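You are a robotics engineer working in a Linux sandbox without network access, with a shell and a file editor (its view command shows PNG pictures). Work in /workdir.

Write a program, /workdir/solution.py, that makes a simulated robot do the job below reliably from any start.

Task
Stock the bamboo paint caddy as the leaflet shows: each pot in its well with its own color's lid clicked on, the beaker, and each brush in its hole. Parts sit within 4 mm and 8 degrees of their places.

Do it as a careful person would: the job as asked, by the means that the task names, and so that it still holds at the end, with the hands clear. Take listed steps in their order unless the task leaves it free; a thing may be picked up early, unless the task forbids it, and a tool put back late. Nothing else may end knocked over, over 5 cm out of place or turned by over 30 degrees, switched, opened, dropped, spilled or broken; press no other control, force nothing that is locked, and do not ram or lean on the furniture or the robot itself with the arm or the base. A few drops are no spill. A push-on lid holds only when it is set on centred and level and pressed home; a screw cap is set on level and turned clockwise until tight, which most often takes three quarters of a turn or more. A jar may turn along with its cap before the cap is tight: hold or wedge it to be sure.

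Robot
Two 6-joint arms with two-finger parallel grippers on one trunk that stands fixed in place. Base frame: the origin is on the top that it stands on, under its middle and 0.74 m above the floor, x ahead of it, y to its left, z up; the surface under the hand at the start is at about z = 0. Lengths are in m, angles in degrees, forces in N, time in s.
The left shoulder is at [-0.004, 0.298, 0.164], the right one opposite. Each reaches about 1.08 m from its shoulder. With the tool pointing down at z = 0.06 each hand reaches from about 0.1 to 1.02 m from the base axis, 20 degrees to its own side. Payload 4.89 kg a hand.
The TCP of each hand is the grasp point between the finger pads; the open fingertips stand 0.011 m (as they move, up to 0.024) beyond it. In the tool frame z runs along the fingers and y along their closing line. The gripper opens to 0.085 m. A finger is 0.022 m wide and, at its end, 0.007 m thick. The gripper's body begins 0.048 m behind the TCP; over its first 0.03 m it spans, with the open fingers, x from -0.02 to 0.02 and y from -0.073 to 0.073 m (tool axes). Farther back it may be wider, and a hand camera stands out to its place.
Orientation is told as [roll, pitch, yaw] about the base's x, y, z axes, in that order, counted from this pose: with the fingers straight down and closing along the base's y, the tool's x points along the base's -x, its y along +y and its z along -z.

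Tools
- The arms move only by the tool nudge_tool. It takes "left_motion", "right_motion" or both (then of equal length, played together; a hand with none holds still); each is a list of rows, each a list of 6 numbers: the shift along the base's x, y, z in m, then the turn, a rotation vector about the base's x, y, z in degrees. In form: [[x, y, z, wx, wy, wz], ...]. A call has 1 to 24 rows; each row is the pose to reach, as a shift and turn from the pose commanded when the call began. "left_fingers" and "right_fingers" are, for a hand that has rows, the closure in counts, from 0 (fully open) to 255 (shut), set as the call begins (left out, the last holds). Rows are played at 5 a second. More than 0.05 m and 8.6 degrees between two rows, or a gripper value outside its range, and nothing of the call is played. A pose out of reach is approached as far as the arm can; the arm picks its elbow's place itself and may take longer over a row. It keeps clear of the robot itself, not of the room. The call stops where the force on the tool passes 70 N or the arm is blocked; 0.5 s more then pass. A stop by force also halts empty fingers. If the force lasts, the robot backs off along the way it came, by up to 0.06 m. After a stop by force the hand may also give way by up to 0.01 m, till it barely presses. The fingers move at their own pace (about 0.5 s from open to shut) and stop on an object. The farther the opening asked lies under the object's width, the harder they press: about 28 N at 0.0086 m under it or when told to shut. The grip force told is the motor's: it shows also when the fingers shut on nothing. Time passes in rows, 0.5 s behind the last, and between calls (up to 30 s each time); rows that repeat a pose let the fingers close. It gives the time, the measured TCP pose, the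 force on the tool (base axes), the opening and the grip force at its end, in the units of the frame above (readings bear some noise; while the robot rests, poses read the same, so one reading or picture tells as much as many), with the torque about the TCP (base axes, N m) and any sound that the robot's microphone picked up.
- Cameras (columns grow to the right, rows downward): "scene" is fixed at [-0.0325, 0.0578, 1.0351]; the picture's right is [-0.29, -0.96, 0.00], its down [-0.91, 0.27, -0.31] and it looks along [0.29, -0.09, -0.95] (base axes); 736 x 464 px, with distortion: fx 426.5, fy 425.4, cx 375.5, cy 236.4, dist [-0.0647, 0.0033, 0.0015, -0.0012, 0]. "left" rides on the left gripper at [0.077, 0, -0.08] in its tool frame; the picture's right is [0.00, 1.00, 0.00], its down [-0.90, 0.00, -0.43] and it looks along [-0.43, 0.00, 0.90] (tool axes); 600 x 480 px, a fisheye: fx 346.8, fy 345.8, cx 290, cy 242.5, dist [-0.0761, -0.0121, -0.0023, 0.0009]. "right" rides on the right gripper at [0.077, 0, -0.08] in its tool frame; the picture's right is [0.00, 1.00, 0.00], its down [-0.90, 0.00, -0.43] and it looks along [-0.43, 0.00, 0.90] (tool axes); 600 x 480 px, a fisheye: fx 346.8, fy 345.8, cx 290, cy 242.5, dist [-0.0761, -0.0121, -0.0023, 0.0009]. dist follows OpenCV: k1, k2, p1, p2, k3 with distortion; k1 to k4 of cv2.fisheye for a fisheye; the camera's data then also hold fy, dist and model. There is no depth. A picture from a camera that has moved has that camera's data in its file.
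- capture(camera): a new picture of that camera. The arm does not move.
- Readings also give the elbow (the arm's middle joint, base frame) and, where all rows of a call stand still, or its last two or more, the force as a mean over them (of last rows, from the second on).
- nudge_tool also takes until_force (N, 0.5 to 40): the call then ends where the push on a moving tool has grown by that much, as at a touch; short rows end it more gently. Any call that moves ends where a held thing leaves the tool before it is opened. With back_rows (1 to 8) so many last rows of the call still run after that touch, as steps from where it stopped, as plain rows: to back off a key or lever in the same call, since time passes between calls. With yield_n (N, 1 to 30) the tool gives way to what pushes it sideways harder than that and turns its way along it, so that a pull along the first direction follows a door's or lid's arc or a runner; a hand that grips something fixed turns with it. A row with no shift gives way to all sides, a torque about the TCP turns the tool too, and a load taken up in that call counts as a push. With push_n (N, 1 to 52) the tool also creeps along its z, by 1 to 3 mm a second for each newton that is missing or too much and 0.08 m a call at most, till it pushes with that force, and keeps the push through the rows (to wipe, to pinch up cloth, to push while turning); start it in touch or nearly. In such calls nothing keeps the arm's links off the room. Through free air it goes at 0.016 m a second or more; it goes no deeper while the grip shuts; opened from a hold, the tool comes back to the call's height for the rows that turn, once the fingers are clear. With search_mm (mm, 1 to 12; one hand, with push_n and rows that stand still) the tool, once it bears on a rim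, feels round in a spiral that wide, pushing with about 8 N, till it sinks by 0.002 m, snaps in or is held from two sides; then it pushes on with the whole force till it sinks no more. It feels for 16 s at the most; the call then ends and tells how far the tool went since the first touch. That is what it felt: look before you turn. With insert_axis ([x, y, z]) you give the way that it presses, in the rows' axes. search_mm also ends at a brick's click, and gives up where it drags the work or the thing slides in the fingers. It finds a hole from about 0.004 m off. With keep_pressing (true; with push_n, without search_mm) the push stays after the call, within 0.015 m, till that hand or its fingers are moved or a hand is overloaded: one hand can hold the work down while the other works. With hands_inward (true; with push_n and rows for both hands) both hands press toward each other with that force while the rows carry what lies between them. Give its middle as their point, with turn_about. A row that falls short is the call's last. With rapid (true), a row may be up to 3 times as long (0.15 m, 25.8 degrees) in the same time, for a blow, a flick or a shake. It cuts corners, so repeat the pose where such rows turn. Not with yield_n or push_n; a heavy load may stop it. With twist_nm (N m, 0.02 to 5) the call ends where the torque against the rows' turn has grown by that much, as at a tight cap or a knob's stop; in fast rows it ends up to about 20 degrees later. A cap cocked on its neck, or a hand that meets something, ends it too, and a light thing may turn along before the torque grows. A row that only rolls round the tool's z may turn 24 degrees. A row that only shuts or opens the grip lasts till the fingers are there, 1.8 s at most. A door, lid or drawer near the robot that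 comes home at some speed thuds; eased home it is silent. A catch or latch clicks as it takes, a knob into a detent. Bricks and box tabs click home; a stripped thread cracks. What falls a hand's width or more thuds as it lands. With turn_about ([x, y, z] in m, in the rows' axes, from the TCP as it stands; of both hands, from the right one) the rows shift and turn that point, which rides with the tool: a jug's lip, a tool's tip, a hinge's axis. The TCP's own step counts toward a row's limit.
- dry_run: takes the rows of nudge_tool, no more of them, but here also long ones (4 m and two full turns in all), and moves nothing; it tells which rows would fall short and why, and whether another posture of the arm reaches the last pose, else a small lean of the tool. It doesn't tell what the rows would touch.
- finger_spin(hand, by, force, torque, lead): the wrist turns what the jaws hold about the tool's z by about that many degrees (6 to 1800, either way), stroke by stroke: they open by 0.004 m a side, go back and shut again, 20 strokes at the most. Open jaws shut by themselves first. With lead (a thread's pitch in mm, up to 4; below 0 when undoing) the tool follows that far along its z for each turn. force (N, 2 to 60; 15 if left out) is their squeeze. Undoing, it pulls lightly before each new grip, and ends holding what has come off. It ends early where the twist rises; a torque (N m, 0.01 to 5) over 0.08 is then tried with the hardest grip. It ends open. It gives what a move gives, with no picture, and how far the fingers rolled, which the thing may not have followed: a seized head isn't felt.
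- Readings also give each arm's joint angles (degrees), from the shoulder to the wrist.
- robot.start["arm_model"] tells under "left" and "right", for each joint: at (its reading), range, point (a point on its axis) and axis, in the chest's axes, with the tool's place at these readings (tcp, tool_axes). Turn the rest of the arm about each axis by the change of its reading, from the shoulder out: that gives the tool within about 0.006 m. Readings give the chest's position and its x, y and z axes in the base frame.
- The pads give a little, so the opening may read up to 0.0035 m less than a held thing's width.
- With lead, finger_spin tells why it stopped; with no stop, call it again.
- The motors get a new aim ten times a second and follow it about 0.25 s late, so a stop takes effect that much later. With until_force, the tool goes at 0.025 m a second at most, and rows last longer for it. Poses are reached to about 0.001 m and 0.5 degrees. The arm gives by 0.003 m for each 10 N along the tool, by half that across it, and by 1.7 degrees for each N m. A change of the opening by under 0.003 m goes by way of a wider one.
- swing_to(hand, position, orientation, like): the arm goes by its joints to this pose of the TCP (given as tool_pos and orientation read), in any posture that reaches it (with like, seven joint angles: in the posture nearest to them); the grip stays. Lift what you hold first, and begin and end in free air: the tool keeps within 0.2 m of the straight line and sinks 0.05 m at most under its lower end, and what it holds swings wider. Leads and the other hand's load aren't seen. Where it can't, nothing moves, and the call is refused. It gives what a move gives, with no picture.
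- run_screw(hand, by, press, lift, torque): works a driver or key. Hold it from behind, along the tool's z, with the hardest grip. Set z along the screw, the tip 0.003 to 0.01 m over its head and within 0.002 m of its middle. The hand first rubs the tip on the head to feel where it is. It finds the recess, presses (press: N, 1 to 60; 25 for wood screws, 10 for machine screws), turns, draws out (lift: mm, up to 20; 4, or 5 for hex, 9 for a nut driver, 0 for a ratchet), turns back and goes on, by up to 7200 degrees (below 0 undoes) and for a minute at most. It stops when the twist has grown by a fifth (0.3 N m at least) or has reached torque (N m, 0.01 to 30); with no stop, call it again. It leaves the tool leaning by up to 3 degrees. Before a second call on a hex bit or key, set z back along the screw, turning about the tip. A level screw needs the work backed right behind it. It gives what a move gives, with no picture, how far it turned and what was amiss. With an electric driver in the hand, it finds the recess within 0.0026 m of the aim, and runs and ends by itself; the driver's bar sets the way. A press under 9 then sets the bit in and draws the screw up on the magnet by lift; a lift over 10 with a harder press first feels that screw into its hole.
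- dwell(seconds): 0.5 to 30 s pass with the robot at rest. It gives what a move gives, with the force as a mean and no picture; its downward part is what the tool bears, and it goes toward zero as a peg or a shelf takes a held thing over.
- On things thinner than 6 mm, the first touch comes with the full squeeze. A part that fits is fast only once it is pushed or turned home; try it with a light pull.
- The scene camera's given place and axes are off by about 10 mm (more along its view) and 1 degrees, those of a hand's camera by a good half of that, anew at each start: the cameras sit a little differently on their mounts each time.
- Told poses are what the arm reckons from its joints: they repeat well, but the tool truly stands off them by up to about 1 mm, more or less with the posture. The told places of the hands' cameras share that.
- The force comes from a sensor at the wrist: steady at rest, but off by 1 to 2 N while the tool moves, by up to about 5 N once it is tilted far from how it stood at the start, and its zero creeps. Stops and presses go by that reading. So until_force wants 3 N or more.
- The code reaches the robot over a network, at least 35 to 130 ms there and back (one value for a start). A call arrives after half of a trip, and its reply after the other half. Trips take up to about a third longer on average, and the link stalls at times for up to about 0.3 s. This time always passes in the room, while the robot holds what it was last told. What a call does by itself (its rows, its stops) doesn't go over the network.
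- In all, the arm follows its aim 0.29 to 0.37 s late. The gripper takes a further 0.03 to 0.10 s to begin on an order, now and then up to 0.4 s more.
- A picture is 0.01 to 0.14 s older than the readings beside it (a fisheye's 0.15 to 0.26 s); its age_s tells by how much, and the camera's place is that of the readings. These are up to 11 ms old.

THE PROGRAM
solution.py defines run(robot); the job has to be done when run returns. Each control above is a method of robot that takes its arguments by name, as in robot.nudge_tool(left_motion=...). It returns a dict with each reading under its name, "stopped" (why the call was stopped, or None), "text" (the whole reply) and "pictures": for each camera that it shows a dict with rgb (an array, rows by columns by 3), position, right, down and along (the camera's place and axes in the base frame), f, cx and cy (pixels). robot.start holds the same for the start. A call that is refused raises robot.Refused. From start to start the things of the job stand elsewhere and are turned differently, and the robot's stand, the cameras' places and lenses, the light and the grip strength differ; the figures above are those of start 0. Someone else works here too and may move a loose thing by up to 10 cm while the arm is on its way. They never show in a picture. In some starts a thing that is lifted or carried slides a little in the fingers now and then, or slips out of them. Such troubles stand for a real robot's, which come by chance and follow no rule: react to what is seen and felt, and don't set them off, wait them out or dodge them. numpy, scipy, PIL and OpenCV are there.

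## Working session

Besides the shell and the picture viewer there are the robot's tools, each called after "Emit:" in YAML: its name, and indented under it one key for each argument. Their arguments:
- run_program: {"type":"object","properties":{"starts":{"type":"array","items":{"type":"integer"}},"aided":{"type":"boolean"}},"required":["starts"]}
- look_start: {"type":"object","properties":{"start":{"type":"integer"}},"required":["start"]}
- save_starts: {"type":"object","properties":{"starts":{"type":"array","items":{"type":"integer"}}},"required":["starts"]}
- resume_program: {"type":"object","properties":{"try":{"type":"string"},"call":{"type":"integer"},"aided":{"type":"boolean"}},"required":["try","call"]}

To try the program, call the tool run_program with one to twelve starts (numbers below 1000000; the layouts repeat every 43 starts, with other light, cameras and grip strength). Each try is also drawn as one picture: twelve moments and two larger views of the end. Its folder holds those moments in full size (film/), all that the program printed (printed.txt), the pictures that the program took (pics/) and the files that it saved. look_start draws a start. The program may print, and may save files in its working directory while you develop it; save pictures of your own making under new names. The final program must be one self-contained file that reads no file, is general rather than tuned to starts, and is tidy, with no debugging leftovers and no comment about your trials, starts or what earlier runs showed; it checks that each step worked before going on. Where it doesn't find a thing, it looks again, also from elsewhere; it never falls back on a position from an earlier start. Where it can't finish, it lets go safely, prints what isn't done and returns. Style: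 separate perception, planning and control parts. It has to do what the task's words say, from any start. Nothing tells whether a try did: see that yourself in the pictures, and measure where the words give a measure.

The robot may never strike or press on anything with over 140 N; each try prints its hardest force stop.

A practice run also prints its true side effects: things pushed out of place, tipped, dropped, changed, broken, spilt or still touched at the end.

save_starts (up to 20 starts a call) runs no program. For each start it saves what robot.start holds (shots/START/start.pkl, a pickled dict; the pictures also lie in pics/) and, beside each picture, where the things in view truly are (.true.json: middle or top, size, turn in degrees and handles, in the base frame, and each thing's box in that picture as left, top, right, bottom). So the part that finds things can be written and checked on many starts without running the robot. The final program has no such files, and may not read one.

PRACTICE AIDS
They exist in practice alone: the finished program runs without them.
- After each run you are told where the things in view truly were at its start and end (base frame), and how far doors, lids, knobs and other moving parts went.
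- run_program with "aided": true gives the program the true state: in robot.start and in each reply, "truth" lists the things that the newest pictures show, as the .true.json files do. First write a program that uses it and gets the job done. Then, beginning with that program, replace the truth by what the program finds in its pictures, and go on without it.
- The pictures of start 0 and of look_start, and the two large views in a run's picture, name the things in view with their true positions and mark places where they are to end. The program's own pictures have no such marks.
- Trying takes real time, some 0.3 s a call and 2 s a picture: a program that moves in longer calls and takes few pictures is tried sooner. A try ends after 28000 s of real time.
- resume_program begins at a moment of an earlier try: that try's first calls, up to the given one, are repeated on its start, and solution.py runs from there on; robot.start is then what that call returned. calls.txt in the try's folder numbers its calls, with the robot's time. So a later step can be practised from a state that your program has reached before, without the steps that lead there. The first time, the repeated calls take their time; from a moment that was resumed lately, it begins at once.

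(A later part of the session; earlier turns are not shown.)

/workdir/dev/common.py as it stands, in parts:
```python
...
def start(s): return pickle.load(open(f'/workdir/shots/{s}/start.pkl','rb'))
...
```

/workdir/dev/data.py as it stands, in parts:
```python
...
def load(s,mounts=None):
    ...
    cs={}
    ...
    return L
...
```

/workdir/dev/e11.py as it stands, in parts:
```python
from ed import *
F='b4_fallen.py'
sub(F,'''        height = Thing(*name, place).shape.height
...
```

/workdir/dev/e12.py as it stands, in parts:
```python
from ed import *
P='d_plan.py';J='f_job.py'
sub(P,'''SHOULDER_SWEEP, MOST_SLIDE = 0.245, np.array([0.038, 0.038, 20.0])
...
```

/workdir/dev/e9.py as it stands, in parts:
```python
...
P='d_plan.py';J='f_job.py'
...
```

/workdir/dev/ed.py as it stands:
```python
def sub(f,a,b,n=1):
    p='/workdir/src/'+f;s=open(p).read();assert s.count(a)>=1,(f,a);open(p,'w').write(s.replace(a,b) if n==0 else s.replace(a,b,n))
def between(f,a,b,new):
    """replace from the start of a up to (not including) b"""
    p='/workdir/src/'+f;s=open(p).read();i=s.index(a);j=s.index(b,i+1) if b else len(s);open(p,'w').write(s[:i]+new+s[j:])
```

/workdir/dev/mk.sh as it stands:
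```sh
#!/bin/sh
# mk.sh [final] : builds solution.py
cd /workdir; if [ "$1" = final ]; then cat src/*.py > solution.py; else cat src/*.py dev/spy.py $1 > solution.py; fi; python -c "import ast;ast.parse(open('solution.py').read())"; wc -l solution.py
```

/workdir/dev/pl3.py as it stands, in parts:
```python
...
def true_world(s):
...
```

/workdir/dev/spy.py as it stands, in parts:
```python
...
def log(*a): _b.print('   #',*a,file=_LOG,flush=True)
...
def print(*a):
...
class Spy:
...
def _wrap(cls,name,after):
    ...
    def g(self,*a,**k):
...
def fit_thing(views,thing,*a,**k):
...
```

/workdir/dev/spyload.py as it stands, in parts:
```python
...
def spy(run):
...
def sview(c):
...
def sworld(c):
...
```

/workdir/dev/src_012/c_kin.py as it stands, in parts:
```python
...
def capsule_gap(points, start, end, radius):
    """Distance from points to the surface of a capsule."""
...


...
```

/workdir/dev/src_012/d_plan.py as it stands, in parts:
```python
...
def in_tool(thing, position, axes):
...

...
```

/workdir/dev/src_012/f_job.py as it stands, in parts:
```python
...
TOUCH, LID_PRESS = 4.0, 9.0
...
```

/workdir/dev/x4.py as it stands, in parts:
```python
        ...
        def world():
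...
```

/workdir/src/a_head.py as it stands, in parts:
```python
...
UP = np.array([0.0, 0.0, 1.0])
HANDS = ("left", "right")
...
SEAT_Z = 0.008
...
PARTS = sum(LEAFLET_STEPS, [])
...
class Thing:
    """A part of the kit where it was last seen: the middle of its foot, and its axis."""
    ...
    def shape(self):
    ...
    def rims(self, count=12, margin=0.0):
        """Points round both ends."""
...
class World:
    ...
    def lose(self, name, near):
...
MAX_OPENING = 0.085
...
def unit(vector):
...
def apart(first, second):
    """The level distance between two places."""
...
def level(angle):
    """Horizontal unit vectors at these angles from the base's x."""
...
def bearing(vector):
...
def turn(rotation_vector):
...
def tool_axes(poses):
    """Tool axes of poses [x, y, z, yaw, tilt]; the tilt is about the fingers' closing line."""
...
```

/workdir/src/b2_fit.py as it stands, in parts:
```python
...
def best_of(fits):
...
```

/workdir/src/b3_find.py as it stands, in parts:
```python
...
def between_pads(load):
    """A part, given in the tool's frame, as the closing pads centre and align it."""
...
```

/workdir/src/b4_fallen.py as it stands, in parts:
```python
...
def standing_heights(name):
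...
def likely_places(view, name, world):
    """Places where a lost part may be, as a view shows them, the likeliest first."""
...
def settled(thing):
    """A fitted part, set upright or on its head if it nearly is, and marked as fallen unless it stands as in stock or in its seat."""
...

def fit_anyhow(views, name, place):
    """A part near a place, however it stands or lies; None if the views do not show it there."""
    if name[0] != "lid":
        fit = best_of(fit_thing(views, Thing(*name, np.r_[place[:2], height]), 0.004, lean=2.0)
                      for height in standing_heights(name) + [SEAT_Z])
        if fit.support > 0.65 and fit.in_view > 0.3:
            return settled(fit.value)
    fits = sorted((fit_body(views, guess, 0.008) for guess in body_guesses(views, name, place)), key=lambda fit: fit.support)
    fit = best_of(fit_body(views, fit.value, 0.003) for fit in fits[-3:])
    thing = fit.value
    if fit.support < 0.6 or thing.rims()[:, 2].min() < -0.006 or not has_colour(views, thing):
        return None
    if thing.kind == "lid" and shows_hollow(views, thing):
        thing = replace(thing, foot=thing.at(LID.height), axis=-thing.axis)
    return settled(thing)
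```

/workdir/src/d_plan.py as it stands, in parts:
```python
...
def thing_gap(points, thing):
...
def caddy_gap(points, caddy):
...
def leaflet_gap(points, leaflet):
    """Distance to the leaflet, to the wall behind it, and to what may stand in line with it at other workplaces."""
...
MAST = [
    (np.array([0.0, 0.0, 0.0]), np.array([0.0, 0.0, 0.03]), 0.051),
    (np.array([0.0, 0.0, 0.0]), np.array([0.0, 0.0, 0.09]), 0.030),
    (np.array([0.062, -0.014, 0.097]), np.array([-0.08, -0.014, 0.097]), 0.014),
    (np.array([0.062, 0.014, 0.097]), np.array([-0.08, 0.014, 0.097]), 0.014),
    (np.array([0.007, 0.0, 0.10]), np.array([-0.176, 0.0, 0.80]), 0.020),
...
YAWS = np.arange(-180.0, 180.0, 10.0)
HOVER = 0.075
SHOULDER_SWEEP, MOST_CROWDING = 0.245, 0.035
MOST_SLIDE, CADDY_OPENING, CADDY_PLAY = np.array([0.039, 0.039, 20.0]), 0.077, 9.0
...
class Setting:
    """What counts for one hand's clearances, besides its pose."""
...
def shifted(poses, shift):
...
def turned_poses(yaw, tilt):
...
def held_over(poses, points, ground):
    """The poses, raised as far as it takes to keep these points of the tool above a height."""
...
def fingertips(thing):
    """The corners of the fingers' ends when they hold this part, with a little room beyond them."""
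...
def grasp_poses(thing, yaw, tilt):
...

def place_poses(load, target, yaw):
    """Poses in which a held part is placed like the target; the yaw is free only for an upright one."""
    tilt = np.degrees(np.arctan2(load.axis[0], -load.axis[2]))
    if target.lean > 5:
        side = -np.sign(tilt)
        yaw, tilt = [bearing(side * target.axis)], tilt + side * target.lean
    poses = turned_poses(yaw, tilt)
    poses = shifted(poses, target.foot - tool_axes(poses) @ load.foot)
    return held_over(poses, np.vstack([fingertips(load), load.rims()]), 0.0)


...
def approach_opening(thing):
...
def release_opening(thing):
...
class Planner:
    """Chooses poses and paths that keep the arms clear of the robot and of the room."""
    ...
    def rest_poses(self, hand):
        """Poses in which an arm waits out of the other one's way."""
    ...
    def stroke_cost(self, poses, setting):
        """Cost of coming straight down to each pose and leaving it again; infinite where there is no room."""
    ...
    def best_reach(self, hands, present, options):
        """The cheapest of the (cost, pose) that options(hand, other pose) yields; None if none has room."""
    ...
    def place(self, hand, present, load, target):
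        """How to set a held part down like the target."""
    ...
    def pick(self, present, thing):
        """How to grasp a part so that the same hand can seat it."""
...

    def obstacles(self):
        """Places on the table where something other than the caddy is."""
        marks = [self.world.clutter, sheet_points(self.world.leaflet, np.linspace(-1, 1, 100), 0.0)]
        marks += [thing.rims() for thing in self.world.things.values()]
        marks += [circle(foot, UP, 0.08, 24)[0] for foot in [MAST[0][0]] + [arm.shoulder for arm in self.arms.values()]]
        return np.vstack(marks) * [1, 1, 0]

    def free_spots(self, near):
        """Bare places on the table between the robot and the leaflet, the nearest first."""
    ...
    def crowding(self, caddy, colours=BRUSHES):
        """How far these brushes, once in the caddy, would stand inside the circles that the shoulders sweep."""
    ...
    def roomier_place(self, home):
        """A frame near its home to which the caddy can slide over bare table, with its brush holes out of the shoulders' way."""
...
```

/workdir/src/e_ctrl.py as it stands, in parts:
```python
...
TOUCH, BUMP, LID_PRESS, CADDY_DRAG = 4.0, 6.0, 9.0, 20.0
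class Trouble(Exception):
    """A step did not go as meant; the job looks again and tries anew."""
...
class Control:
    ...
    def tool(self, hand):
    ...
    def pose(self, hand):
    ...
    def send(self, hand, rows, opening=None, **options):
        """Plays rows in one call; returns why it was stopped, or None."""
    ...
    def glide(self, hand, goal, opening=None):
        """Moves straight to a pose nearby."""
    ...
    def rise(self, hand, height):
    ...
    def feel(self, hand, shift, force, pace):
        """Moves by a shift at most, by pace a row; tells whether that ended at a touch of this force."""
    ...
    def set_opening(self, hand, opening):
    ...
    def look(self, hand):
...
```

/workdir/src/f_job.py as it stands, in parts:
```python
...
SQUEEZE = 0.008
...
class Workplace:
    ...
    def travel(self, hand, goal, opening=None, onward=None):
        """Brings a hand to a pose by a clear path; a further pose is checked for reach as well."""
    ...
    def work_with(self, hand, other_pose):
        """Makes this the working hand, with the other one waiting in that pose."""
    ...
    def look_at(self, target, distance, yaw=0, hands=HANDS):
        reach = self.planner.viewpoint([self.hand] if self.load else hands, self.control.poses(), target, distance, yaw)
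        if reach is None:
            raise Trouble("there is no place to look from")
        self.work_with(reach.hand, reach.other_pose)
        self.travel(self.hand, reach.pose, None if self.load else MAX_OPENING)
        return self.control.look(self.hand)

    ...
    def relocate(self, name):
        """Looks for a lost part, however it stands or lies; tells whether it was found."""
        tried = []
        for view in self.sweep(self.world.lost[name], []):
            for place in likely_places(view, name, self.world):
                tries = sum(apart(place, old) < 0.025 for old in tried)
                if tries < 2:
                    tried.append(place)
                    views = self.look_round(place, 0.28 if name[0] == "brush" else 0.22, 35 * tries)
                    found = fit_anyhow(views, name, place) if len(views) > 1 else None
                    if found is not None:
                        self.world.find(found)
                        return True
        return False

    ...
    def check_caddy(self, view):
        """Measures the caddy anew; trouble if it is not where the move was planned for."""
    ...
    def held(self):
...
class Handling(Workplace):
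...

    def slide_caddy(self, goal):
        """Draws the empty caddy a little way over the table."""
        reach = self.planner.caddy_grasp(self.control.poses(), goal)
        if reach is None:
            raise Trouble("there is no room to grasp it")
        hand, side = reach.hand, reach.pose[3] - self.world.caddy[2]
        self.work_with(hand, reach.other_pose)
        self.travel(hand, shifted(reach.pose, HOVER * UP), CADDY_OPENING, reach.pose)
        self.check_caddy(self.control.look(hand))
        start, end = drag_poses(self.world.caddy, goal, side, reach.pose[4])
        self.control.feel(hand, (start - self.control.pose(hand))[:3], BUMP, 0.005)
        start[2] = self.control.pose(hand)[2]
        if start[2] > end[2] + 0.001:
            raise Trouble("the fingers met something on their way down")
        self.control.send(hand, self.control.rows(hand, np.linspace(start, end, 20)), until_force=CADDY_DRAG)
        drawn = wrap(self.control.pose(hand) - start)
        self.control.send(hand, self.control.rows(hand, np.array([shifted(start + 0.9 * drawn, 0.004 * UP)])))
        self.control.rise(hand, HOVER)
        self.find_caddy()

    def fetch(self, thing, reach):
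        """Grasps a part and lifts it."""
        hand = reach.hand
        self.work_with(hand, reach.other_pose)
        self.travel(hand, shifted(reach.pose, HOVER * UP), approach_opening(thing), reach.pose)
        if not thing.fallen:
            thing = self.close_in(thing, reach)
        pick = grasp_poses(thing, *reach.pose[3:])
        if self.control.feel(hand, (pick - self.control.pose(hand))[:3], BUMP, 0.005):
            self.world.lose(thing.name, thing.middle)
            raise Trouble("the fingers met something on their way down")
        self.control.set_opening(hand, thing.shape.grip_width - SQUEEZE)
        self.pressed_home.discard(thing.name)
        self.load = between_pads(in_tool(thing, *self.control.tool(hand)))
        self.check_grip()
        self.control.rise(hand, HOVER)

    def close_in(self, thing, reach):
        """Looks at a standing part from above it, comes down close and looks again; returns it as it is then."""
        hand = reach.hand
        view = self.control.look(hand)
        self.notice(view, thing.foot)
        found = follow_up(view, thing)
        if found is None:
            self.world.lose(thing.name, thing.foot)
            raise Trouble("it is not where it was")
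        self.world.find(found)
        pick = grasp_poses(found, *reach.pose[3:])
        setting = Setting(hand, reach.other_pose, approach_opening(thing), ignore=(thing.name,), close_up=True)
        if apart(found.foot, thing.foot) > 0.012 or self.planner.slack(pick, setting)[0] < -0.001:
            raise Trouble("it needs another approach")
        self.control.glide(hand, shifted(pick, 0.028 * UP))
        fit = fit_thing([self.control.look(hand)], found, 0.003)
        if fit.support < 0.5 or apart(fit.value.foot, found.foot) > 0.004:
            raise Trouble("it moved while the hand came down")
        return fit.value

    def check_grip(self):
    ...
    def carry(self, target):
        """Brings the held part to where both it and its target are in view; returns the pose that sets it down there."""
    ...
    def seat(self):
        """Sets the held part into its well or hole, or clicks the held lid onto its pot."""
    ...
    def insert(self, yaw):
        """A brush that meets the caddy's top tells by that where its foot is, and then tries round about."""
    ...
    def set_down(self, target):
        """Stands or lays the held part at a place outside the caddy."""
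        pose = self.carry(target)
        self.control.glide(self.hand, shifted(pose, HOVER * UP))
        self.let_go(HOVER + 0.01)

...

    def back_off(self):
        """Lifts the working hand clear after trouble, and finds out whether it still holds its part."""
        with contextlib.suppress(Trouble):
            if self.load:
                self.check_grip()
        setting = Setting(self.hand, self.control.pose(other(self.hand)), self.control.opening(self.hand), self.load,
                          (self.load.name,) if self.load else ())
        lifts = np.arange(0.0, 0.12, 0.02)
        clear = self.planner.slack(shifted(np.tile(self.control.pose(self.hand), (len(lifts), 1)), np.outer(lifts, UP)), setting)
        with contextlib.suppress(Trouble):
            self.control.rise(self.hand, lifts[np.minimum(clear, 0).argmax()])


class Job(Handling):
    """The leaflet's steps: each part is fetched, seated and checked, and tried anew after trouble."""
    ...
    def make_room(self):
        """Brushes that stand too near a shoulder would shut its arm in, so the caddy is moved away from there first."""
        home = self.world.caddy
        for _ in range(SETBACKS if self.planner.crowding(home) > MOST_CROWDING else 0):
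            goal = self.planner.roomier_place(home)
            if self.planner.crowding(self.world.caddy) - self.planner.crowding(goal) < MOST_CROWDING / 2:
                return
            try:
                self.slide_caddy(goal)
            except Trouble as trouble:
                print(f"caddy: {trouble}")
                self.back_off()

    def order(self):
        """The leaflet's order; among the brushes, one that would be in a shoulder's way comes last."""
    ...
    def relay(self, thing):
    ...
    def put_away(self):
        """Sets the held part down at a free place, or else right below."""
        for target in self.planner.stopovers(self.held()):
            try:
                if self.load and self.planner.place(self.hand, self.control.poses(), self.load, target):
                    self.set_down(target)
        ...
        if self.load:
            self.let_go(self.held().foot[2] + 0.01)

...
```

```bash
cd /workdir; grep -n "def hand_balls" -A16 src/c_kin.py; cat dev/pl4.py; grep -h RELOCATE runs/026_start1{09,14,17,77}/spy.txt; grep -B3 -m1 "PRINT" runs/026_start109/spy.txt | cut -c1-170; ls runs/026_start109/pics | sed -n 60,80p | tr '\n' ' '
```

```text
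63:def hand_balls(opening):
64-    """The gripper with its camera as balls [x, y, z, radius] in the tool frame."""
65-    half = opening / 2
66-    tip = fingertip_reach(opening)
67-    balls = [(0, 0, z, 0.040) for z in (-0.09, -0.12, -0.15)]
68-    balls += [(0.080, 0, -0.101, 0.028), (0.05, 0, -0.12, 0.02), (-0.045, 0, -0.094, 0.026), (-0.045, 0, -0.116, 0.026)]
69-    for side in (-1, 1):
70-        balls += [(x, side * (half + 0.004), tip - 0.004, 0.005) for x in (-0.007, 0.0, 0.007)]
71-        balls += [(x, side * (half + 0.006), tip - back, 0.007) for x in (-0.006, 0.006) for back in (0.016, 0.028)]
72-        balls += [(x, side * (half + 0.019), tip - 0.048, 0.015) for x in (-0.006, 0.006)]
73-        balls += [(0, side * (0.6 * half + 0.028), -0.052, 0.022), (0, side * (0.3 * half + 0.040), -0.076, 0.024)]
74-    return np.array(balls)
75-
76-
77-def capsule_gap(points, start, end, radius):
78-    """Distance from points to the surface of a capsule."""
79-    axis = end - start
from pl3 import *
def sim(s):
    rng=np.random.default_rng(s);out=[];t0=time.time()
    for name,lean in ((('pot','yellow'),81),(('pot','pink'),81),(('pot','yellow'),180),(('lid','pink'),180),(('beaker','white'),84),(('brush','green'),90),(('brush','red'),90),(('brush','blue'),90)):
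        w=true_world(s);P=Planner(start(s),w);w.caddy=w.caddy+P.caddy_slide();pres={h:P.rest_poses(h)[0] for h in HANDS}
        for n in PARTS[:PARTS.index(name)]: w.things[n]=w.seat(n)
        a=w.things[name].foot;b=w.seat(name).foot;sh=w.things[name].shape;del w.things[name]
        for _ in range(500):
            m=a+rng.uniform()*(b-a)+rng.normal(0,.05,3);m[2]=sh.height/2 if lean==180 else sh.foot_radius+.002
            ax=turn(lean*level(rng.uniform(0,360)))@UP;th=Thing(*name,m-sh.height/2*ax,ax,True);pts=np.vstack([th.rims(),m])
            if caddy_gap(pts,w.caddy).min()>0 and min(thing_gap(pts,t).min() for t in w.things.values())>0 and leaflet_gap(pts,w.leaflet).min()>0: break
        w.things[name]=th;r=P.pick(pres,th)
        t1=time.time();k='D' if r else 'r' if P.relay(pres,th)[1] else 'X'
        out.append(k if r else f'{k}{time.time()-t1:.0f}'+(f'({m[0]:.2f},{m[1]:.2f},{bearing(ax):.0f})' if k=='X' else ''))
    return f"{s} {' '.join(out)} {time.time()-t0:.0f}s"
if __name__=='__main__':
    with Pool(2) as p:
        for r in p.imap(sim,[int(a) for a in sys.argv[1:]] or range(0,43,2)): print(r,flush=True)
   # RELOCATE ('pot', 'orange') (array([ 353.2, -126.7,   17.9]), 81, True) None
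   # RELOCATE ('pot', 'black') (array([197.8,  66.2,  18.3]), 80, True) None
   # RELOCATE ('pot', 'black') (array([238.7, -79.2,  17.1]), 82, True) None
   # RELOCATE ('pot', 'black') (array([ 218.7, -149.9,   18. ]), 0, False) None
   # RELOCATE ('brush', 'red') (array([ 453. , -208.7,   81.3]), 6, True) None
   # RELOCATE ('pot', 'yellow') (array([116. , 253.8,  17. ]), 81, True) None
   # RELOCATE ('pot', 'yellow') (array([201. , 120.8,  19.2]), 82, True) None
   # RELOCATE ('brush', 'green') (array([ 204.3, -221.7,   77.9]), 3, False) None
162 293.6 l 6 [0.2311, -0.0218, 0.1187] [-0.1, 0.1, -49.8] F [-0.1, 0.1, -0.1] w 0.0429 32.2
163 dry_run
164 296.2 l 9 [0.4204, -0.0102, 0.1463] [0.1, -0.1, -40.2] F [-0.1, 0.0, -0.2] w 0.0343 0.1 stopped in row 9 (left hand): the held thing left the tool; the commanded pose
   # PRINT orange pot: stopped in row 9 (left hand): the held thing left the tool; the commanded pose is now the measured one
125_left.png 132_left.json 132_left.png 139_left.json 139_left.png 142_left.json 142_left.png 144_left.json 144_left.png 151_left.json 151_left.png 159_left.json 159_left.png 162_left.json 162_left.png 164_left.json 164_left.png 171_left.json 171_left.png 181_left.json 181_left.png 
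```

```bash
cd /workdir; grep -n "capture" runs/026_start109/spy.txt | awk -F'[: ]' '$2>164 && $2<190' | tr '\n' ';'; python - <<'E'
from PIL import Image
import glob
fs=[f for f in sorted(glob.glob('runs/026_start109/pics/*.png')) if 171<=int(f.split('/')[-1][:3])<=200][:4];print(fs)
im=Image.new('RGB',(1200,480))
for i,f in enumerate(fs[1:3]): im.paste(Image.open(f),(600*i,0))
im.save('pics/v109.png')
E
```

```text
207:168 capture relocate sweep look_at;211:171 capture relocate look_round look_at;214:174 capture relocate look_round look_at;217:177 capture relocate look_round look_at;['runs/026_start109/pics/171_left.png', 'runs/026_start109/pics/181_left.png', 'runs/026_start109/pics/184_left.png', 'runs/026_start109/pics/186_left.png']
```

```bash
cd /workdir; cat dev/spyload.py; cd dev; python - <<'E'
from spyload import *
import pickle
from PIL import Image
f=open('/workdir/runs/026_start109/spy.pkl','rb');im=Image.new('RGB',(1200,480));i=0
while True:
    try:r=pickle.load(f)
    except EOFError:break
    if r['n'] in (174,177): im.paste(Image.fromarray(r['reply']['pictures'][r['args']['camera']]['rgb']),(600*i,0));i+=1
im.save('/workdir/pics/v109.png')
E
```

```text
from data import *
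def spy(run):
    out=[];f=open(f'/workdir/runs/{run}/spy.pkl','rb')
    while True:
        try: out.append(pickle.load(f))
        except Exception: break
    return out
def sview(c):
    s=c['state'];h=s['hand']
    return View(c['reply']['pictures'][h],*s['tool'],s['opening'],s['mounts'][h],s['casts'].get(h))
def sworld(c):
    s=c['state'];return World({(t[0],t[1]):Thing(*t) for t in s['things']},s['caddy'],s['leaflet'],set(s['seated']))
def sheld(c):
    s=c['state'];return in_base(Thing(*s['load']),*s['tool'])
def struth(c,name):
    T=c['reply'].get('truth') or []
    if isinstance(T,dict): T=T.get('things',T)
    if isinstance(T,dict): return T.get(name)
    for t in T:
        if t['name']==name: return t
```

View /workdir/pics/v109.png

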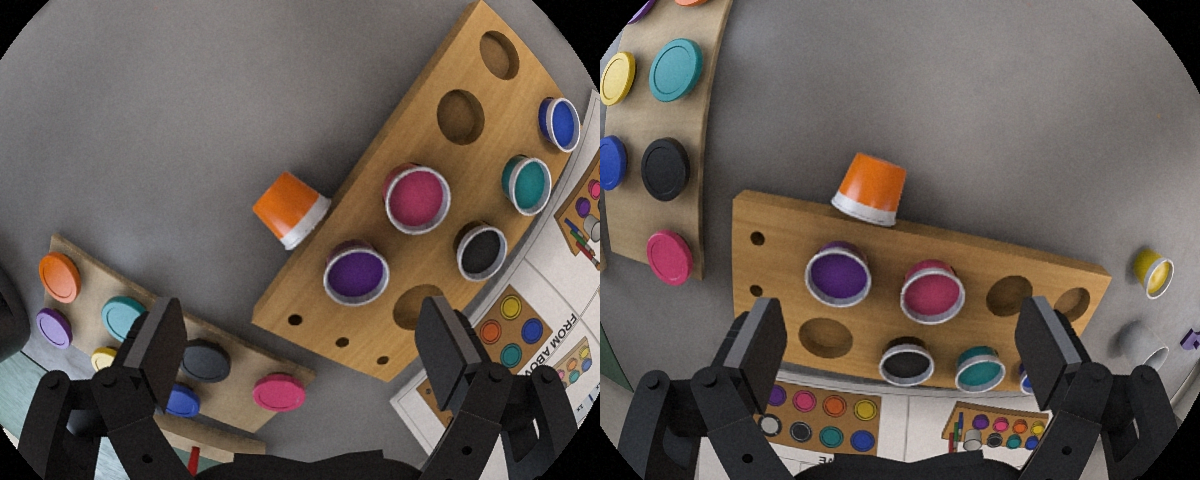

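```bash
cd /workdir; python - <<'E'
import sys; sys.path.insert(0,'dev')
from ed import *
sub('d_plan.py','''def place_poses(load, target, yaw):''','''def pinch_poses(thing, opening, tilt, offset):
    """Poses that take a part across any breadth that fits the opening, off its middle by a share of its length."""
    yaws = bearing(thing.axis) + YAWS
    yaws = yaws[np.ptp(thing.rims() @ level(yaws + 90).T, axis=0) < opening - 0.007]
    lengths = np.ptp(thing.rims() @ level(yaws).T, axis=0)
    poses = turned_poses(yaws, tilt)
    poses = shifted(poses, thing.middle + offset * lengths[:, None] * level(yaws) - 0.012 * tool_axes(poses)[..., 2])
    return held_over(poses, fingertips(thing), max(thing.rims()[:, 2].min(), 0.0))


def place_poses(load, target, yaw):''')
sub('d_plan.py','''    def obstacles(self):''','''    def pinch(self, present, thing, opening):
        """How to take hold of a part anyhow, only to get it out of a tight place."""
        def options(hand, rest):
            for tilt, offset in itertools.product((0, 20, -20, 40, -40), (0.0, 0.15, -0.15, 0.3, -0.3)):
                poses = pinch_poses(thing, opening, tilt, offset)
                askew = abs(np.sin(2 * np.radians(poses[:, 3] - bearing(thing.axis))))
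                cost = self.stroke_cost(poses, Setting(hand, rest, opening, ignore=(thing.name,))) + 4 * askew
                yield cost.min() + abs(tilt) / 10 + 10 * abs(offset), poses[cost.argmin()]

        return self.best_reach(HANDS, present, options)

    def lay_aside(self, reach, load):
        """A pose in which a part that is held anyhow hovers over a free place; None if there is none."""
        setting = Setting(reach.hand, reach.other_pose, MAX_OPENING, load, (load.name,))
        for spot in self.free_spots(reach.pose)[:40]:
            poses = shifted(turned_poses(YAWS, reach.pose[4]), spot + 0.03 * UP)
            cost = self.stroke_cost(poses, setting)
            if cost.min() < np.inf and apart(spot, reach.pose) > 0.05:
                return shifted(poses[cost.argmin()], HOVER * UP)
        return None

    def obstacles(self):''')
between('f_job.py','''        pick = grasp_poses(thing, *reach.pose[3:])
        if self.control.feel''','    def close_in','''        self.grip(thing, grasp_poses(thing, *reach.pose[3:]), thing.shape.grip_width - SQUEEZE)
        self.load = between_pads(self.load)
        self.check_grip()
        self.control.rise(hand, HOVER)

    def grip(self, thing, pose, opening):
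        """Comes down by feel to a pose and closes the fingers on a part."""
        if self.control.feel(self.hand, (pose - self.control.pose(self.hand))[:3], BUMP, 0.005):
            self.world.lose(thing.name, thing.middle)
            raise Trouble("the fingers met something on their way down")
        self.control.set_opening(self.hand, opening)
        self.pressed_home.discard(thing.name)
        self.load = in_tool(thing, *self.control.tool(self.hand))

    def shift_clear(self, thing):
        """Takes a part that lies too near something for a proper grasp in any way, and lays it at a free place."""
        for opening in np.minimum(approach_opening(thing) + np.array([0.0, 0.015]), MAX_OPENING):
            if reach := self.planner.pinch(self.control.poses(), thing, opening):
                break
        else:
            raise Trouble("neither hand can get at it")
        self.hover(reach, opening)
        self.grip(thing, reach.pose, 0.0)
        with contextlib.suppress(Trouble):
            self.control.rise(self.hand, HOVER)
            if (aside := self.planner.lay_aside(reach, self.load)) is not None:
                self.travel(self.hand, aside)
        self.let_go()

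''')
sub('f_job.py','''        hand = reach.hand
        self.work_with(hand, reach.other_pose)
        self.travel(hand, shifted(reach.pose, HOVER * UP), approach_opening(thing), reach.pose)
        if not thing.fallen:''','''        self.hover(reach, approach_opening(thing))
        if not thing.fallen:''')
sub('f_job.py','''        self.check_grip()
        self.control.rise(hand, HOVER)
''','''        self.check_grip()
        self.control.rise(self.hand, HOVER)
''')
sub('f_job.py','''        self.work_with(hand, reach.other_pose)
        self.travel(hand, shifted(reach.pose, HOVER * UP), CADDY_OPENING, reach.pose)
        self.check_caddy(self.control.look(hand))
''','''        self.hover(reach, CADDY_OPENING)
        self.check_caddy(self.control.look(hand))
        self.control.glide(hand, shifted(reach.pose, CLOSE_UP * UP))
        self.check_caddy(self.control.look(hand))
''')
sub('f_job.py','shifted(pick, 0.028 * UP)','shifted(pick, CLOSE_UP * UP)')
sub('d_plan.py','HOVER = 0.075','HOVER, CLOSE_UP = 0.075, 0.028')
sub('f_job.py','''    def slide_caddy(self, goal):''','''    def hover(self, reach, opening):
        self.work_with(reach.hand, reach.other_pose)
        self.travel(reach.hand, shifted(reach.pose, HOVER * UP), opening, reach.pose)

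    def slide_caddy(self, goal):''')
between('f_job.py','        self.let_go(HOVER + 0.01)','    def back_off','''        self.let_go()

    def let_go(self):
        """Lowers the held part till it rests on something, and opens the hand."""
        if self.control.opening(self.hand) > 0.004:
            self.control.feel(self.hand, -(self.held().rims()[:, 2].min() + 0.012) * UP, TOUCH, 0.003)
        self.world.lose(self.load.name, self.held().middle)
        self.release()

    def release(self):
        opening = max(release_opening(self.load), self.control.opening(self.hand) + 0.007)
        self.load = None
        self.control.set_opening(self.hand, opening)
        self.control.rise(self.hand, HOVER)

''')
sub('f_job.py','self.let_go(self.held().foot[2] + 0.01)','self.let_go()')
sub('f_job.py','''        if reach is None:
            raise Trouble("neither hand can bring it to its place")
        self.fetch(thing, reach)
        self.set_down(stopover)
''','''        if reach is not None:
            self.fetch(thing, reach)
            self.set_down(stopover)
        elif thing.fallen:
            self.shift_clear(thing)
        else:
            raise Trouble("neither hand can bring it to its place")
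''')
sub('f_job.py','''                print(f"caddy: {trouble}")
                self.back_off()
''','''                print(f"caddy: {trouble}")
                home = home + self.world.caddy - before
                self.back_off()
''')
sub('f_job.py','''            goal = self.planner.roomier_place(home)
            if self.planner.crowding(self.world.caddy) - self''','''            before, goal = self.world.caddy, self.planner.roomier_place(home)
            if self.planner.crowding(before) - self''')
E
sh dev/mk.sh final; cat > dev/pl5.py <<'E'
from pl3 import *
def sim(s):
    rng=np.random.default_rng(s);out=[];t0=time.time()
    for name,lean in ((('pot','teal'),81),(('pot','yellow'),81),(('pot','pink'),81),(('lid','pink'),180),(('beaker','white'),84),(('brush','green'),90)):
        w=true_world(s);P=Planner(start(s),w);pres={h:P.rest_poses(h)[0] for h in HANDS}
        if P.crowding(w.caddy)>MOST_CROWDING: w.caddy=P.roomier_place(w.caddy)
        for n in PARTS[:PARTS.index(name)]: w.things[n]=w.seat(n)
        a=w.things[name].foot;b=w.seat(name).foot;sh=w.things[name].shape;del w.things[name]
        def gaps(th):
            pts=np.vstack([th.rims(),th.middle]);return dict(c=caddy_gap(pts,w.caddy).min(),t=min(thing_gap(pts,t).min() for t in w.things.values()),l=leaflet_gap(pts,w.leaflet).min(),m=capsule_gap(pts,*MAST[0]).min(),b=min(apart(pts,A.shoulder).min()-.075 for A in P.arms.values()))
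        for _ in range(500):
            m=a+rng.uniform()*(b-a)+rng.normal(0,.05,3);m[2]=sh.height/2 if lean==180 else sh.foot_radius+.002
            ax=turn(lean*level(rng.uniform(0,360)))@UP;th=Thing(*name,m-sh.height/2*ax,ax,True)
            if min(gaps(th).values())>0: break
        d=.002*level(rng.uniform(0,360));hit=''
        for _ in range(75):
            t2=replace(th,foot=th.foot+d);g=gaps(t2)
            if min(g.values())<0: hit=min(g,key=g.get);break
            th=t2
        w.things[name]=th;r=P.pick(pres,th);m=th.middle
        t1=time.time();k='D' if r else 'r' if P.relay(pres,th)[1] else 'X'
        if k=='X':
            for o in np.minimum(approach_opening(th)+np.array([0,.015]),MAX_OPENING):
                q=P.pinch(pres,th,o)
                if q: k='p' if P.lay_aside(q,in_tool(th,q.pose[:3],tool_axes(q.pose))) is not None else 'Y';break
        out.append(k+(':'+hit if hit else '')+(f'({m[0]:.2f},{m[1]:.2f},{bearing(ax):.0f},{time.time()-t1:.0f}s)' if k in 'XY' else ''))
    return f"{s} {' '.join(out)} {time.time()-t0:.0f}s"
if __name__=='__main__':
    with Pool(2) as p:
        for r in p.imap(sim,[int(a) for a in sys.argv[1:]] or range(0,43)): print(r,flush=True)
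E
cd dev; OMP_NUM_THREADS=1 timeout 570 python pl5.py
```

```text
2132 solution.py
0 p:l p:c X:l(0.63,0.18,85,3s) p:c p r 15s
1 D:t D D:t p:c p:c r 8s
2 p:c r D r D:l r:c 9s
3 D D r:c r D r:t 5s
4 D:c p:l D p:t D r 7s
5 D D r r:c p:c D:b 7s
6 p:t D r p D:c X(0.32,-0.32,-175,106s) 112s
7 D:c r:m r r:l D D 5s
8 p:t D D r:c D r:c 6s
9 p r p:c p:c p r 14s
10 r p:t D r p:l r:c 11s
11 X:l(0.76,0.22,-37,3s) r D X:l(0.57,-0.31,24,3s) r D 12s
12 p:c D:c r r D D 7s
13 p:c p:c D r p:l r 15s
14 D:c p:l p:t r r r:c 9s
15 p:c p:l r:t p:t D p 12s
16 D:l D p:t r p:b r:c 11s
17 p p:c D r r p:b 10s
18 r:t r:c r r:c D D 8s
19 r p:c p p r p:c 14s
20 r:t D r:c r:c D:c D 7s
21 r D p:t p:l p r 13s
22 p D p:t r D X(0.15,-0.47,-102,2s) 10s
23 D p:c p:c r D D 8s
24 p:t D D r D p:c 9s
25 D:t p:c r r p:l r:t 9s
26 r r p:t r:l D:l r 10s
27 p:c D p:l r:l D D 8s
28 r D r r p:c r:c 11s
29 r p:c D p:l p:c r 12s
30 r:c p:l r r D:c D:b 7s
31 D:t r p:t r D D 8s
32 p D D r D r 6s
33 p:t D r:c r:c p p:c 10s
34 p:c r r:c p:c p D:b 15s
35 r:t r p:c r D p 11s
36 r r p:c r p:c D 11s
37 r:c r:l D p:l p:m p:t 12s
38 p:t r:c p:t p p:c p 14s
39 p:t D D X:l(0.50,-0.22,-57,3s) p:l D 10s
40 D D p:t r p:l r:c 11s
41 D:t p r:c p:c D D 8s
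42 r r r:t r r:l D 7s
```

```bash
cd /workdir; cat dev/drop3.py; sh dev/mk.sh
```

```text
_seat=Job.seat; _dropped=set()
def _dseat(self):
    name=self.load.name; k=int(abs(self.world.leaflet[0])*1e3); i=PARTS.index(name); rng=np.random.default_rng(k+i)
    how={'pot':['tilt',0,'caddy',0,'tilt',0,0][(i+k)%7],'lid':['flat',0,'tilt',0,'caddy',0,0][(i+k)%7],'beaker':'tilt','brush':['flat','flat','tilt'][(i+k)%3]}[name[0]]
    if not how or name in _dropped: return _seat(self)
    _dropped.add(name)
    spot=self.world.seat(name).foot if how=='caddy' else self.planner.free_spots(self.held().foot)[rng.integers(6)]
    self.carry(Thing(*name,spot))
    p=self.control.pose(self.hand)
    if how=='tilt': p[4]+=rng.choice([35,45])*(-1 if p[4]>5 else 1); p[2]+=.02; self.travel(self.hand,p)
    log('DROP',name,how)
    self.control.set_opening(self.hand,MAX_OPENING)
    raise Trouble('DROPPED '+how)
Job.seat=_dseat
_order=Job.order
Job.order=lambda self:_order(self)[-4:]
2192 solution.py
```

Emit:
run_program:
  starts: [109]

```text
start 109: the program ran to its end; ended at 915 s after 600 calls; force stops 0; side effects: none; picture: runs/027_start109/film.png
truly, at the start (base frame, m): bamboo paint caddy middle [0.455, -0.073, 0.012], turned -94.0 degrees; yellow paint pot middle [0.384, 0.151, 0.018], turned -91.0 degrees; orange paint pot middle [0.231, -0.022, 0.018], turned -61.0 degrees; pink paint pot middle [0.219, 0.053, 0.018], turned -74.0 degrees; purple paint pot middle [0.567, 0.32, 0.018], turned 154.0 degrees; blue paint pot middle [0.197, 0.126, 0.018], turned 142.0 degrees; teal paint pot middle [0.263, 0.267, 0.018], turned 131.0 degrees; black paint pot middle [0.655, 0.23, 0.018], turned -134.0 degrees; white beaker middle [0.477, 0.195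, 0.031], turned 78.0 degrees; red mop brush middle [0.394, -0.451, 0.081], turned -87.0 degrees; green filbert brush middle [0.334, -0.453, 0.076], turned -87.0 degrees; blue detail brush middle [0.454, -0.448, 0.071], turned -87.0 degrees; yellow pot lid middle [0.27, -0.361, 0.024], turned -94.0 degrees; orange pot lid middle [0.197, -0.278, 0.024], turned -94.0 degrees; pink pot lid middle [0.431, -0.293, 0.024], turned -94.0 degrees; purple pot lid middle [0.192, -0.356, 0.024], turned -94.0 degrees
truly, at the end (base frame, m): bamboo paint caddy middle [0.455, -0.073, 0.012], turned -94.0 degrees; yellow paint pot middle [0.427, 0.053, 0.026], turned -102.0 degrees; orange paint pot middle [0.42, -0.012, 0.026], turned -37.0 degrees; pink paint pot middle [0.417, -0.076, 0.026], turned -56.0 degrees; blue paint pot middle [0.498, 0.048, 0.026], turned 152.0 degrees; teal paint pot middle [0.493, -0.018, 0.026], turned 110.0 degrees; white beaker middle [0.484, -0.149, 0.039], turned 38.0 degrees; red mop brush middle [0.491, -0.21, 0.083], turned -48.0 degrees; green filbert brush middle [0.446, -0.206, 0.078], turned -68.0 degrees; blue detail brush middle [0.399, -0.204, 0.073], turned -57.0 degrees; yellow pot lid middle [0.427, 0.053, 0.043], turned -82.0 degrees; orange pot lid middle [0.42, -0.012, 0.043], turned -73.0 degrees; pink pot lid middle [0.417, -0.076, 0.043], turned -93.0 degrees; purple pot lid middle [0.412, -0.142, 0.043], turned -24.0 degrees; blue pot lid middle [0.498, 0.048, 0.043], turned -84.0 degrees; teal pot lid middle [0.493, -0.018, 0.043], turned -14.0 degrees
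orange pot: it moved while the hand came down
orange pot: it is not where it was
red brush: it does not show in its place
The caddy is stocked.
```

```bash
cd /workdir; grep -h "RELOCATE\|STOCKED.*\(orange\|brush\)" runs/027_start109/spy.txt; grep -B16 -A1 "PRINT red" runs/027_start109/spy.txt | cut -c1-130;  grep -c "capture relocate" runs/027_start109/spy.txt; for r in 024_start101 026_start114 026_start177; do grep -B16 "PRINT.*not show" runs/$r/spy.txt | grep "# load\|# touch\|confirm" | cut -c1-130; done
```

```text
   # RELOCATE ('pot', 'orange') (array([ 260.3, -115.4,   18. ]), 0, False) None
   # STOCKED (('pot', 'orange'),) True 44
   # STOCKED (('lid', 'orange'),) True 49
   # STOCKED (('brush', 'blue'),) True 51
   # STOCKED (('brush', 'green'),) True 51
   # RELOCATE ('brush', 'red') (array([ 484.4, -209.2,   83. ]), 6, True) None
   # STOCKED (('brush', 'red'),) True 72
417 638.5 r 2 [0.3932, -0.4503, 0.1182] [0.3, 0.2, -30.1] F [-0.4, 0.1, 0.7] w 0.0135 31.6
418 640.5 r 6 [0.3933, -0.45, 0.1931] [-0.1, -0.1, -30.1] F [-2.4, -0.8, -0.5] w 0.0135 32.1
419 dry_run
420 643.6 r 11 [0.4908, -0.2095, 0.2157] [0.2, 0.4, 19.9] F [-1.6, -0.2, 0.7] w 0.0135 32.0
421 capture stock advance seat
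   # load ('brush', 'red') moved [0.5 0.1 0.1] [-0.2 -0.1] tilt -0.0 sup 0.94
   # caddy [453.6 -72.4 266.1]
422 645.7 r 6 [0.4908, -0.21, 0.1592] [-0.3, 0.2, 19.9] F [-1.0, 0.4, 0.0] w 0.0135 32.4
423 646.6 r 1 [0.4907, -0.2089, 0.1554] [-0.3, 0.2, 19.9] F [-1.4, 0.0, 0.3] w 0.0135 32.3
424 648.0 r 3 [0.4908, -0.2088, 0.1427] [-0.3, 0.2, 19.9] F [-0.5, -0.2, 1.3] w 0.0135 32.2
425 651.4 r 16 [0.4907, -0.209, 0.1203] [-0.3, 0.2, 19.9] F [-1.1, -0.5, 1.0] w 0.0135 32.2 stopped in row 14 (right hand): the fo
   # touch ('brush', 'red') short 0.0 off [ 0.1 -0.4]
426 652.8 r 2 [0.4907, -0.209, 0.1203] [-0.3, 0.2, 19.9] F [-0.7, -0.7, 0.0] w 0.0284 0.2
427 654.7 r 6 [0.4902, -0.2088, 0.195] [0.2, 0.2, 19.9] F [-1.0, 0.3, 0.5] w 0.0284 0.0
428 capture g stock advance
   # fit confirm ('brush', 'red') [ 483.2 -209.9    8. ] [-7.1 -0.7 -0. ] [-0.   0.1] sup 0.36 view 1.00
   # PRINT red brush: it does not show in its place
429 656.4 r 4 [0.4902, -0.2088, 0.195] [0.2, 0.2, 19.9] F [-1.6, 0.4, 0.9] w 0.0284 0.0
49
   # load ('brush', 'green') moved [ 0.6 -0.4  0.2] [-0.3  0.2] tilt -0.3 sup 0.96
   # touch ('brush', 'green') short -0.3 off [0.7 0.7]
   # fit confirm ('brush', 'green') [ 390.4 -207.1    8. ] [-5.5 -2.9 -0. ] [ 0. -0.] sup 0.39 view 1.00
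   # touch ('brush', 'red') short 15.5 off [-0.3 -0.5]
   # touch ('brush', 'red') short 18.3 off [0.5 0.4]
   # touch ('brush', 'red') short -0.1 off [ 0.3 -0.1]
   # fit confirm ('brush', 'red') [ 451.3 -210.2    8. ] [3.4 1.8 0. ] [-0.1  0.2] sup 0.44 view 1.00
   # load ('brush', 'green') moved [ 0.4  0.  -0. ] [-0.3 -0. ] tilt -0.1 sup 0.99
   # touch ('brush', 'green') short 0.2 off [-0.3  0.4]
   # fit confirm ('brush', 'green') [ 203.9 -222.9    8. ] [ 0.5 -5.1 -0. ] [ 0.2 -0. ] sup 0.74 view 1.00
```

```bash
cd /workdir; awk '/PRINT red/{f=1} f' runs/027_start109/spy.txt | grep -v "dry_run" | awk '/capture/{print p " | " $3,$4,$5} {p=$1" "$5$6$7$8$9$10}' | head -12; cd dev; cat > t7.py <<'E'
from spyload import *
from PIL import Image
C=[c for c in spy('027_start109') if c['name']=='capture' and c['n']>=428]
name=('brush','red');w=sworld(C[1]);w.lost[name]=w.seat(name).foot
v=sview(C[1]);pl=likely_places(v,name,w);print(np.round(pl,3))
im=Image.new('RGB',(1200,960))
for i,c in enumerate(C[:4]): im.paste(Image.fromarray(c['reply']['pictures'][c['args']['camera']]['rgb']),(600*(i%2),480*(i//2)))
im.resize((900,720)).save('/workdir/pics/v.png')
E
python t7.py
```

```text
431 [0.4655,-0.2216,0.2647][-0.3,-0.1,26.3] | relocate sweep look_at
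434 [0.4956,-0.2007,0.2079][-0.1,-0.4,-43.9] | relocate look_round look_at
437 [0.4959,-0.2062,0.2075][0.1,0.1,26.1] | relocate look_round look_at
440 [0.4993,-0.2087,0.208][-0.1,0.1,96.2] | relocate look_round look_at
445 [0.4852,0.5073,0.2082][-0.2,0.1,-58.8] | relocate look_round look_at
448 [0.4836,0.5016,0.2074][0.3,-0.1,10.5] | relocate look_round look_at
451 [0.4873,0.4977,0.2078][0.0,-0.1,81.0] | relocate look_round look_at
455 [0.5435,-0.2384,0.2639][-0.2,0.3,-53.7] | relocate sweep look_at
458 [0.5392,-0.0424,0.2643][0.3,-0.2,-43.8] | relocate sweep look_at
461 [0.4901,-0.2457,0.208][-0.6,0.1,-127.4] | relocate look_round look_at
464 [0.484,-0.2457,0.2076][0.3,0.0,-57.7] | relocate look_round look_at
467 [0.4822,-0.2503,0.2075][0.0,0.0,12.5] | relocate look_round look_at
[[ 0.5  -0.2   0.02]
 [ 0.49  0.5   0.02]]
```

View /workdir/pics/v.png

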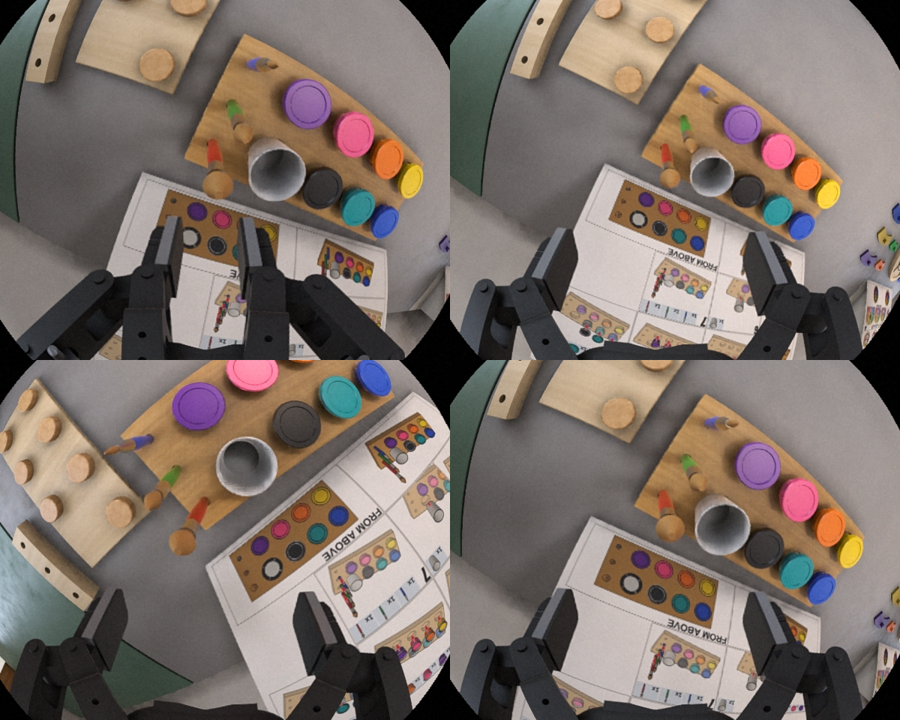

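```bash
cd /workdir; python - <<'E'
import sys; sys.path.insert(0,'dev')
from ed import *
between('b4_fallen.py','def fit_anyhow','    fits = sorted((fit_body','''def fit_anyhow(views, seat, place):
    """The part that belongs in a seat, however it stands or lies near a place; None if the views do not show it there."""
    name = seat.name
    if seat.kind != "lid":
        guesses = [Thing(*name, np.r_[place[:2], height]) for height in standing_heights(name) + [SEAT_Z]]
        if apart(place, seat.foot) < 0.04:
            guesses += [replace(seat, axis=turn(4 * way) @ UP) for way in level(np.arange(0.0, 360.0, 60.0))]
        fit = best_of(fit_thing(views, guess, 0.004, lean=2.0) for guess in guesses)
        if fit.support > 0.65 and fit.in_view > 0.3:
            return settled(fit.value)
''')
sub('f_job.py','fit_anyhow(views, name, place)','fit_anyhow(views, self.world.seat(name), place)')
E
sh dev/mk.sh final; cd dev; cat >> t7.py <<'E'
t=fit_anyhow([sview(c) for c in C[2:5]],w.seat(name),pl[0]);print(t and (t.middle,t.lean))
E
python t7.py; cat > drop4.py <<'E'


_seat=Job.seat; _dropped=set()
def _dseat(self):
    name=self.load.name; k=int(abs(self.world.leaflet[0])*1e5); i=PARTS.index(name); rng=np.random.default_rng(k+i)
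    if name in _dropped or rng.uniform()>{'pot':.5,'lid':.35,'beaker':.8,'brush':.4}[name[0]]: _dropped.add(name); return _seat(self)
    _dropped.add(name)
    a=self.control.pose(self.hand); self.carry(self.world.seat(name)); b=self.control.pose(self.hand)
    p=b.copy(); p[:2]+=rng.uniform(0.1,.8)*(a-b)[:2]; p[2]=max(a[2],b[2])
    with contextlib.suppress(Trouble): self.travel(self.hand,p)
    log('DROP',name,self.held().foot*1e3)
    self.control.send(self.hand,np.outer([1,2],np.r_[.012*unit((b-a)[:2]),0,0,0,0]),self.load.shape.grip_width+.012)
    raise Trouble('DROPPED')
Job.seat=_dseat
_wrap(Job,'shift_clear',lambda j,a,r:log('SHIFTED',a[0].name))
_wrap(Job,'set_down',lambda j,a,r:log('SETDOWN',a[0].name,a[0].middle*1e3,round(a[0].lean)))
_print=print
def print(*a):
    if 'DROPPED' in a[0]: return
    _print(*a)
E
cd ..; sh dev/mk.sh dev/drop4.py
```

```text
2135 solution.py
[[ 0.5  -0.2   0.02]
 [ 0.49  0.5   0.02]]
(array([ 0.48, -0.21,  0.08]), np.float64(5.884265475052379))
2215 solution.py
```

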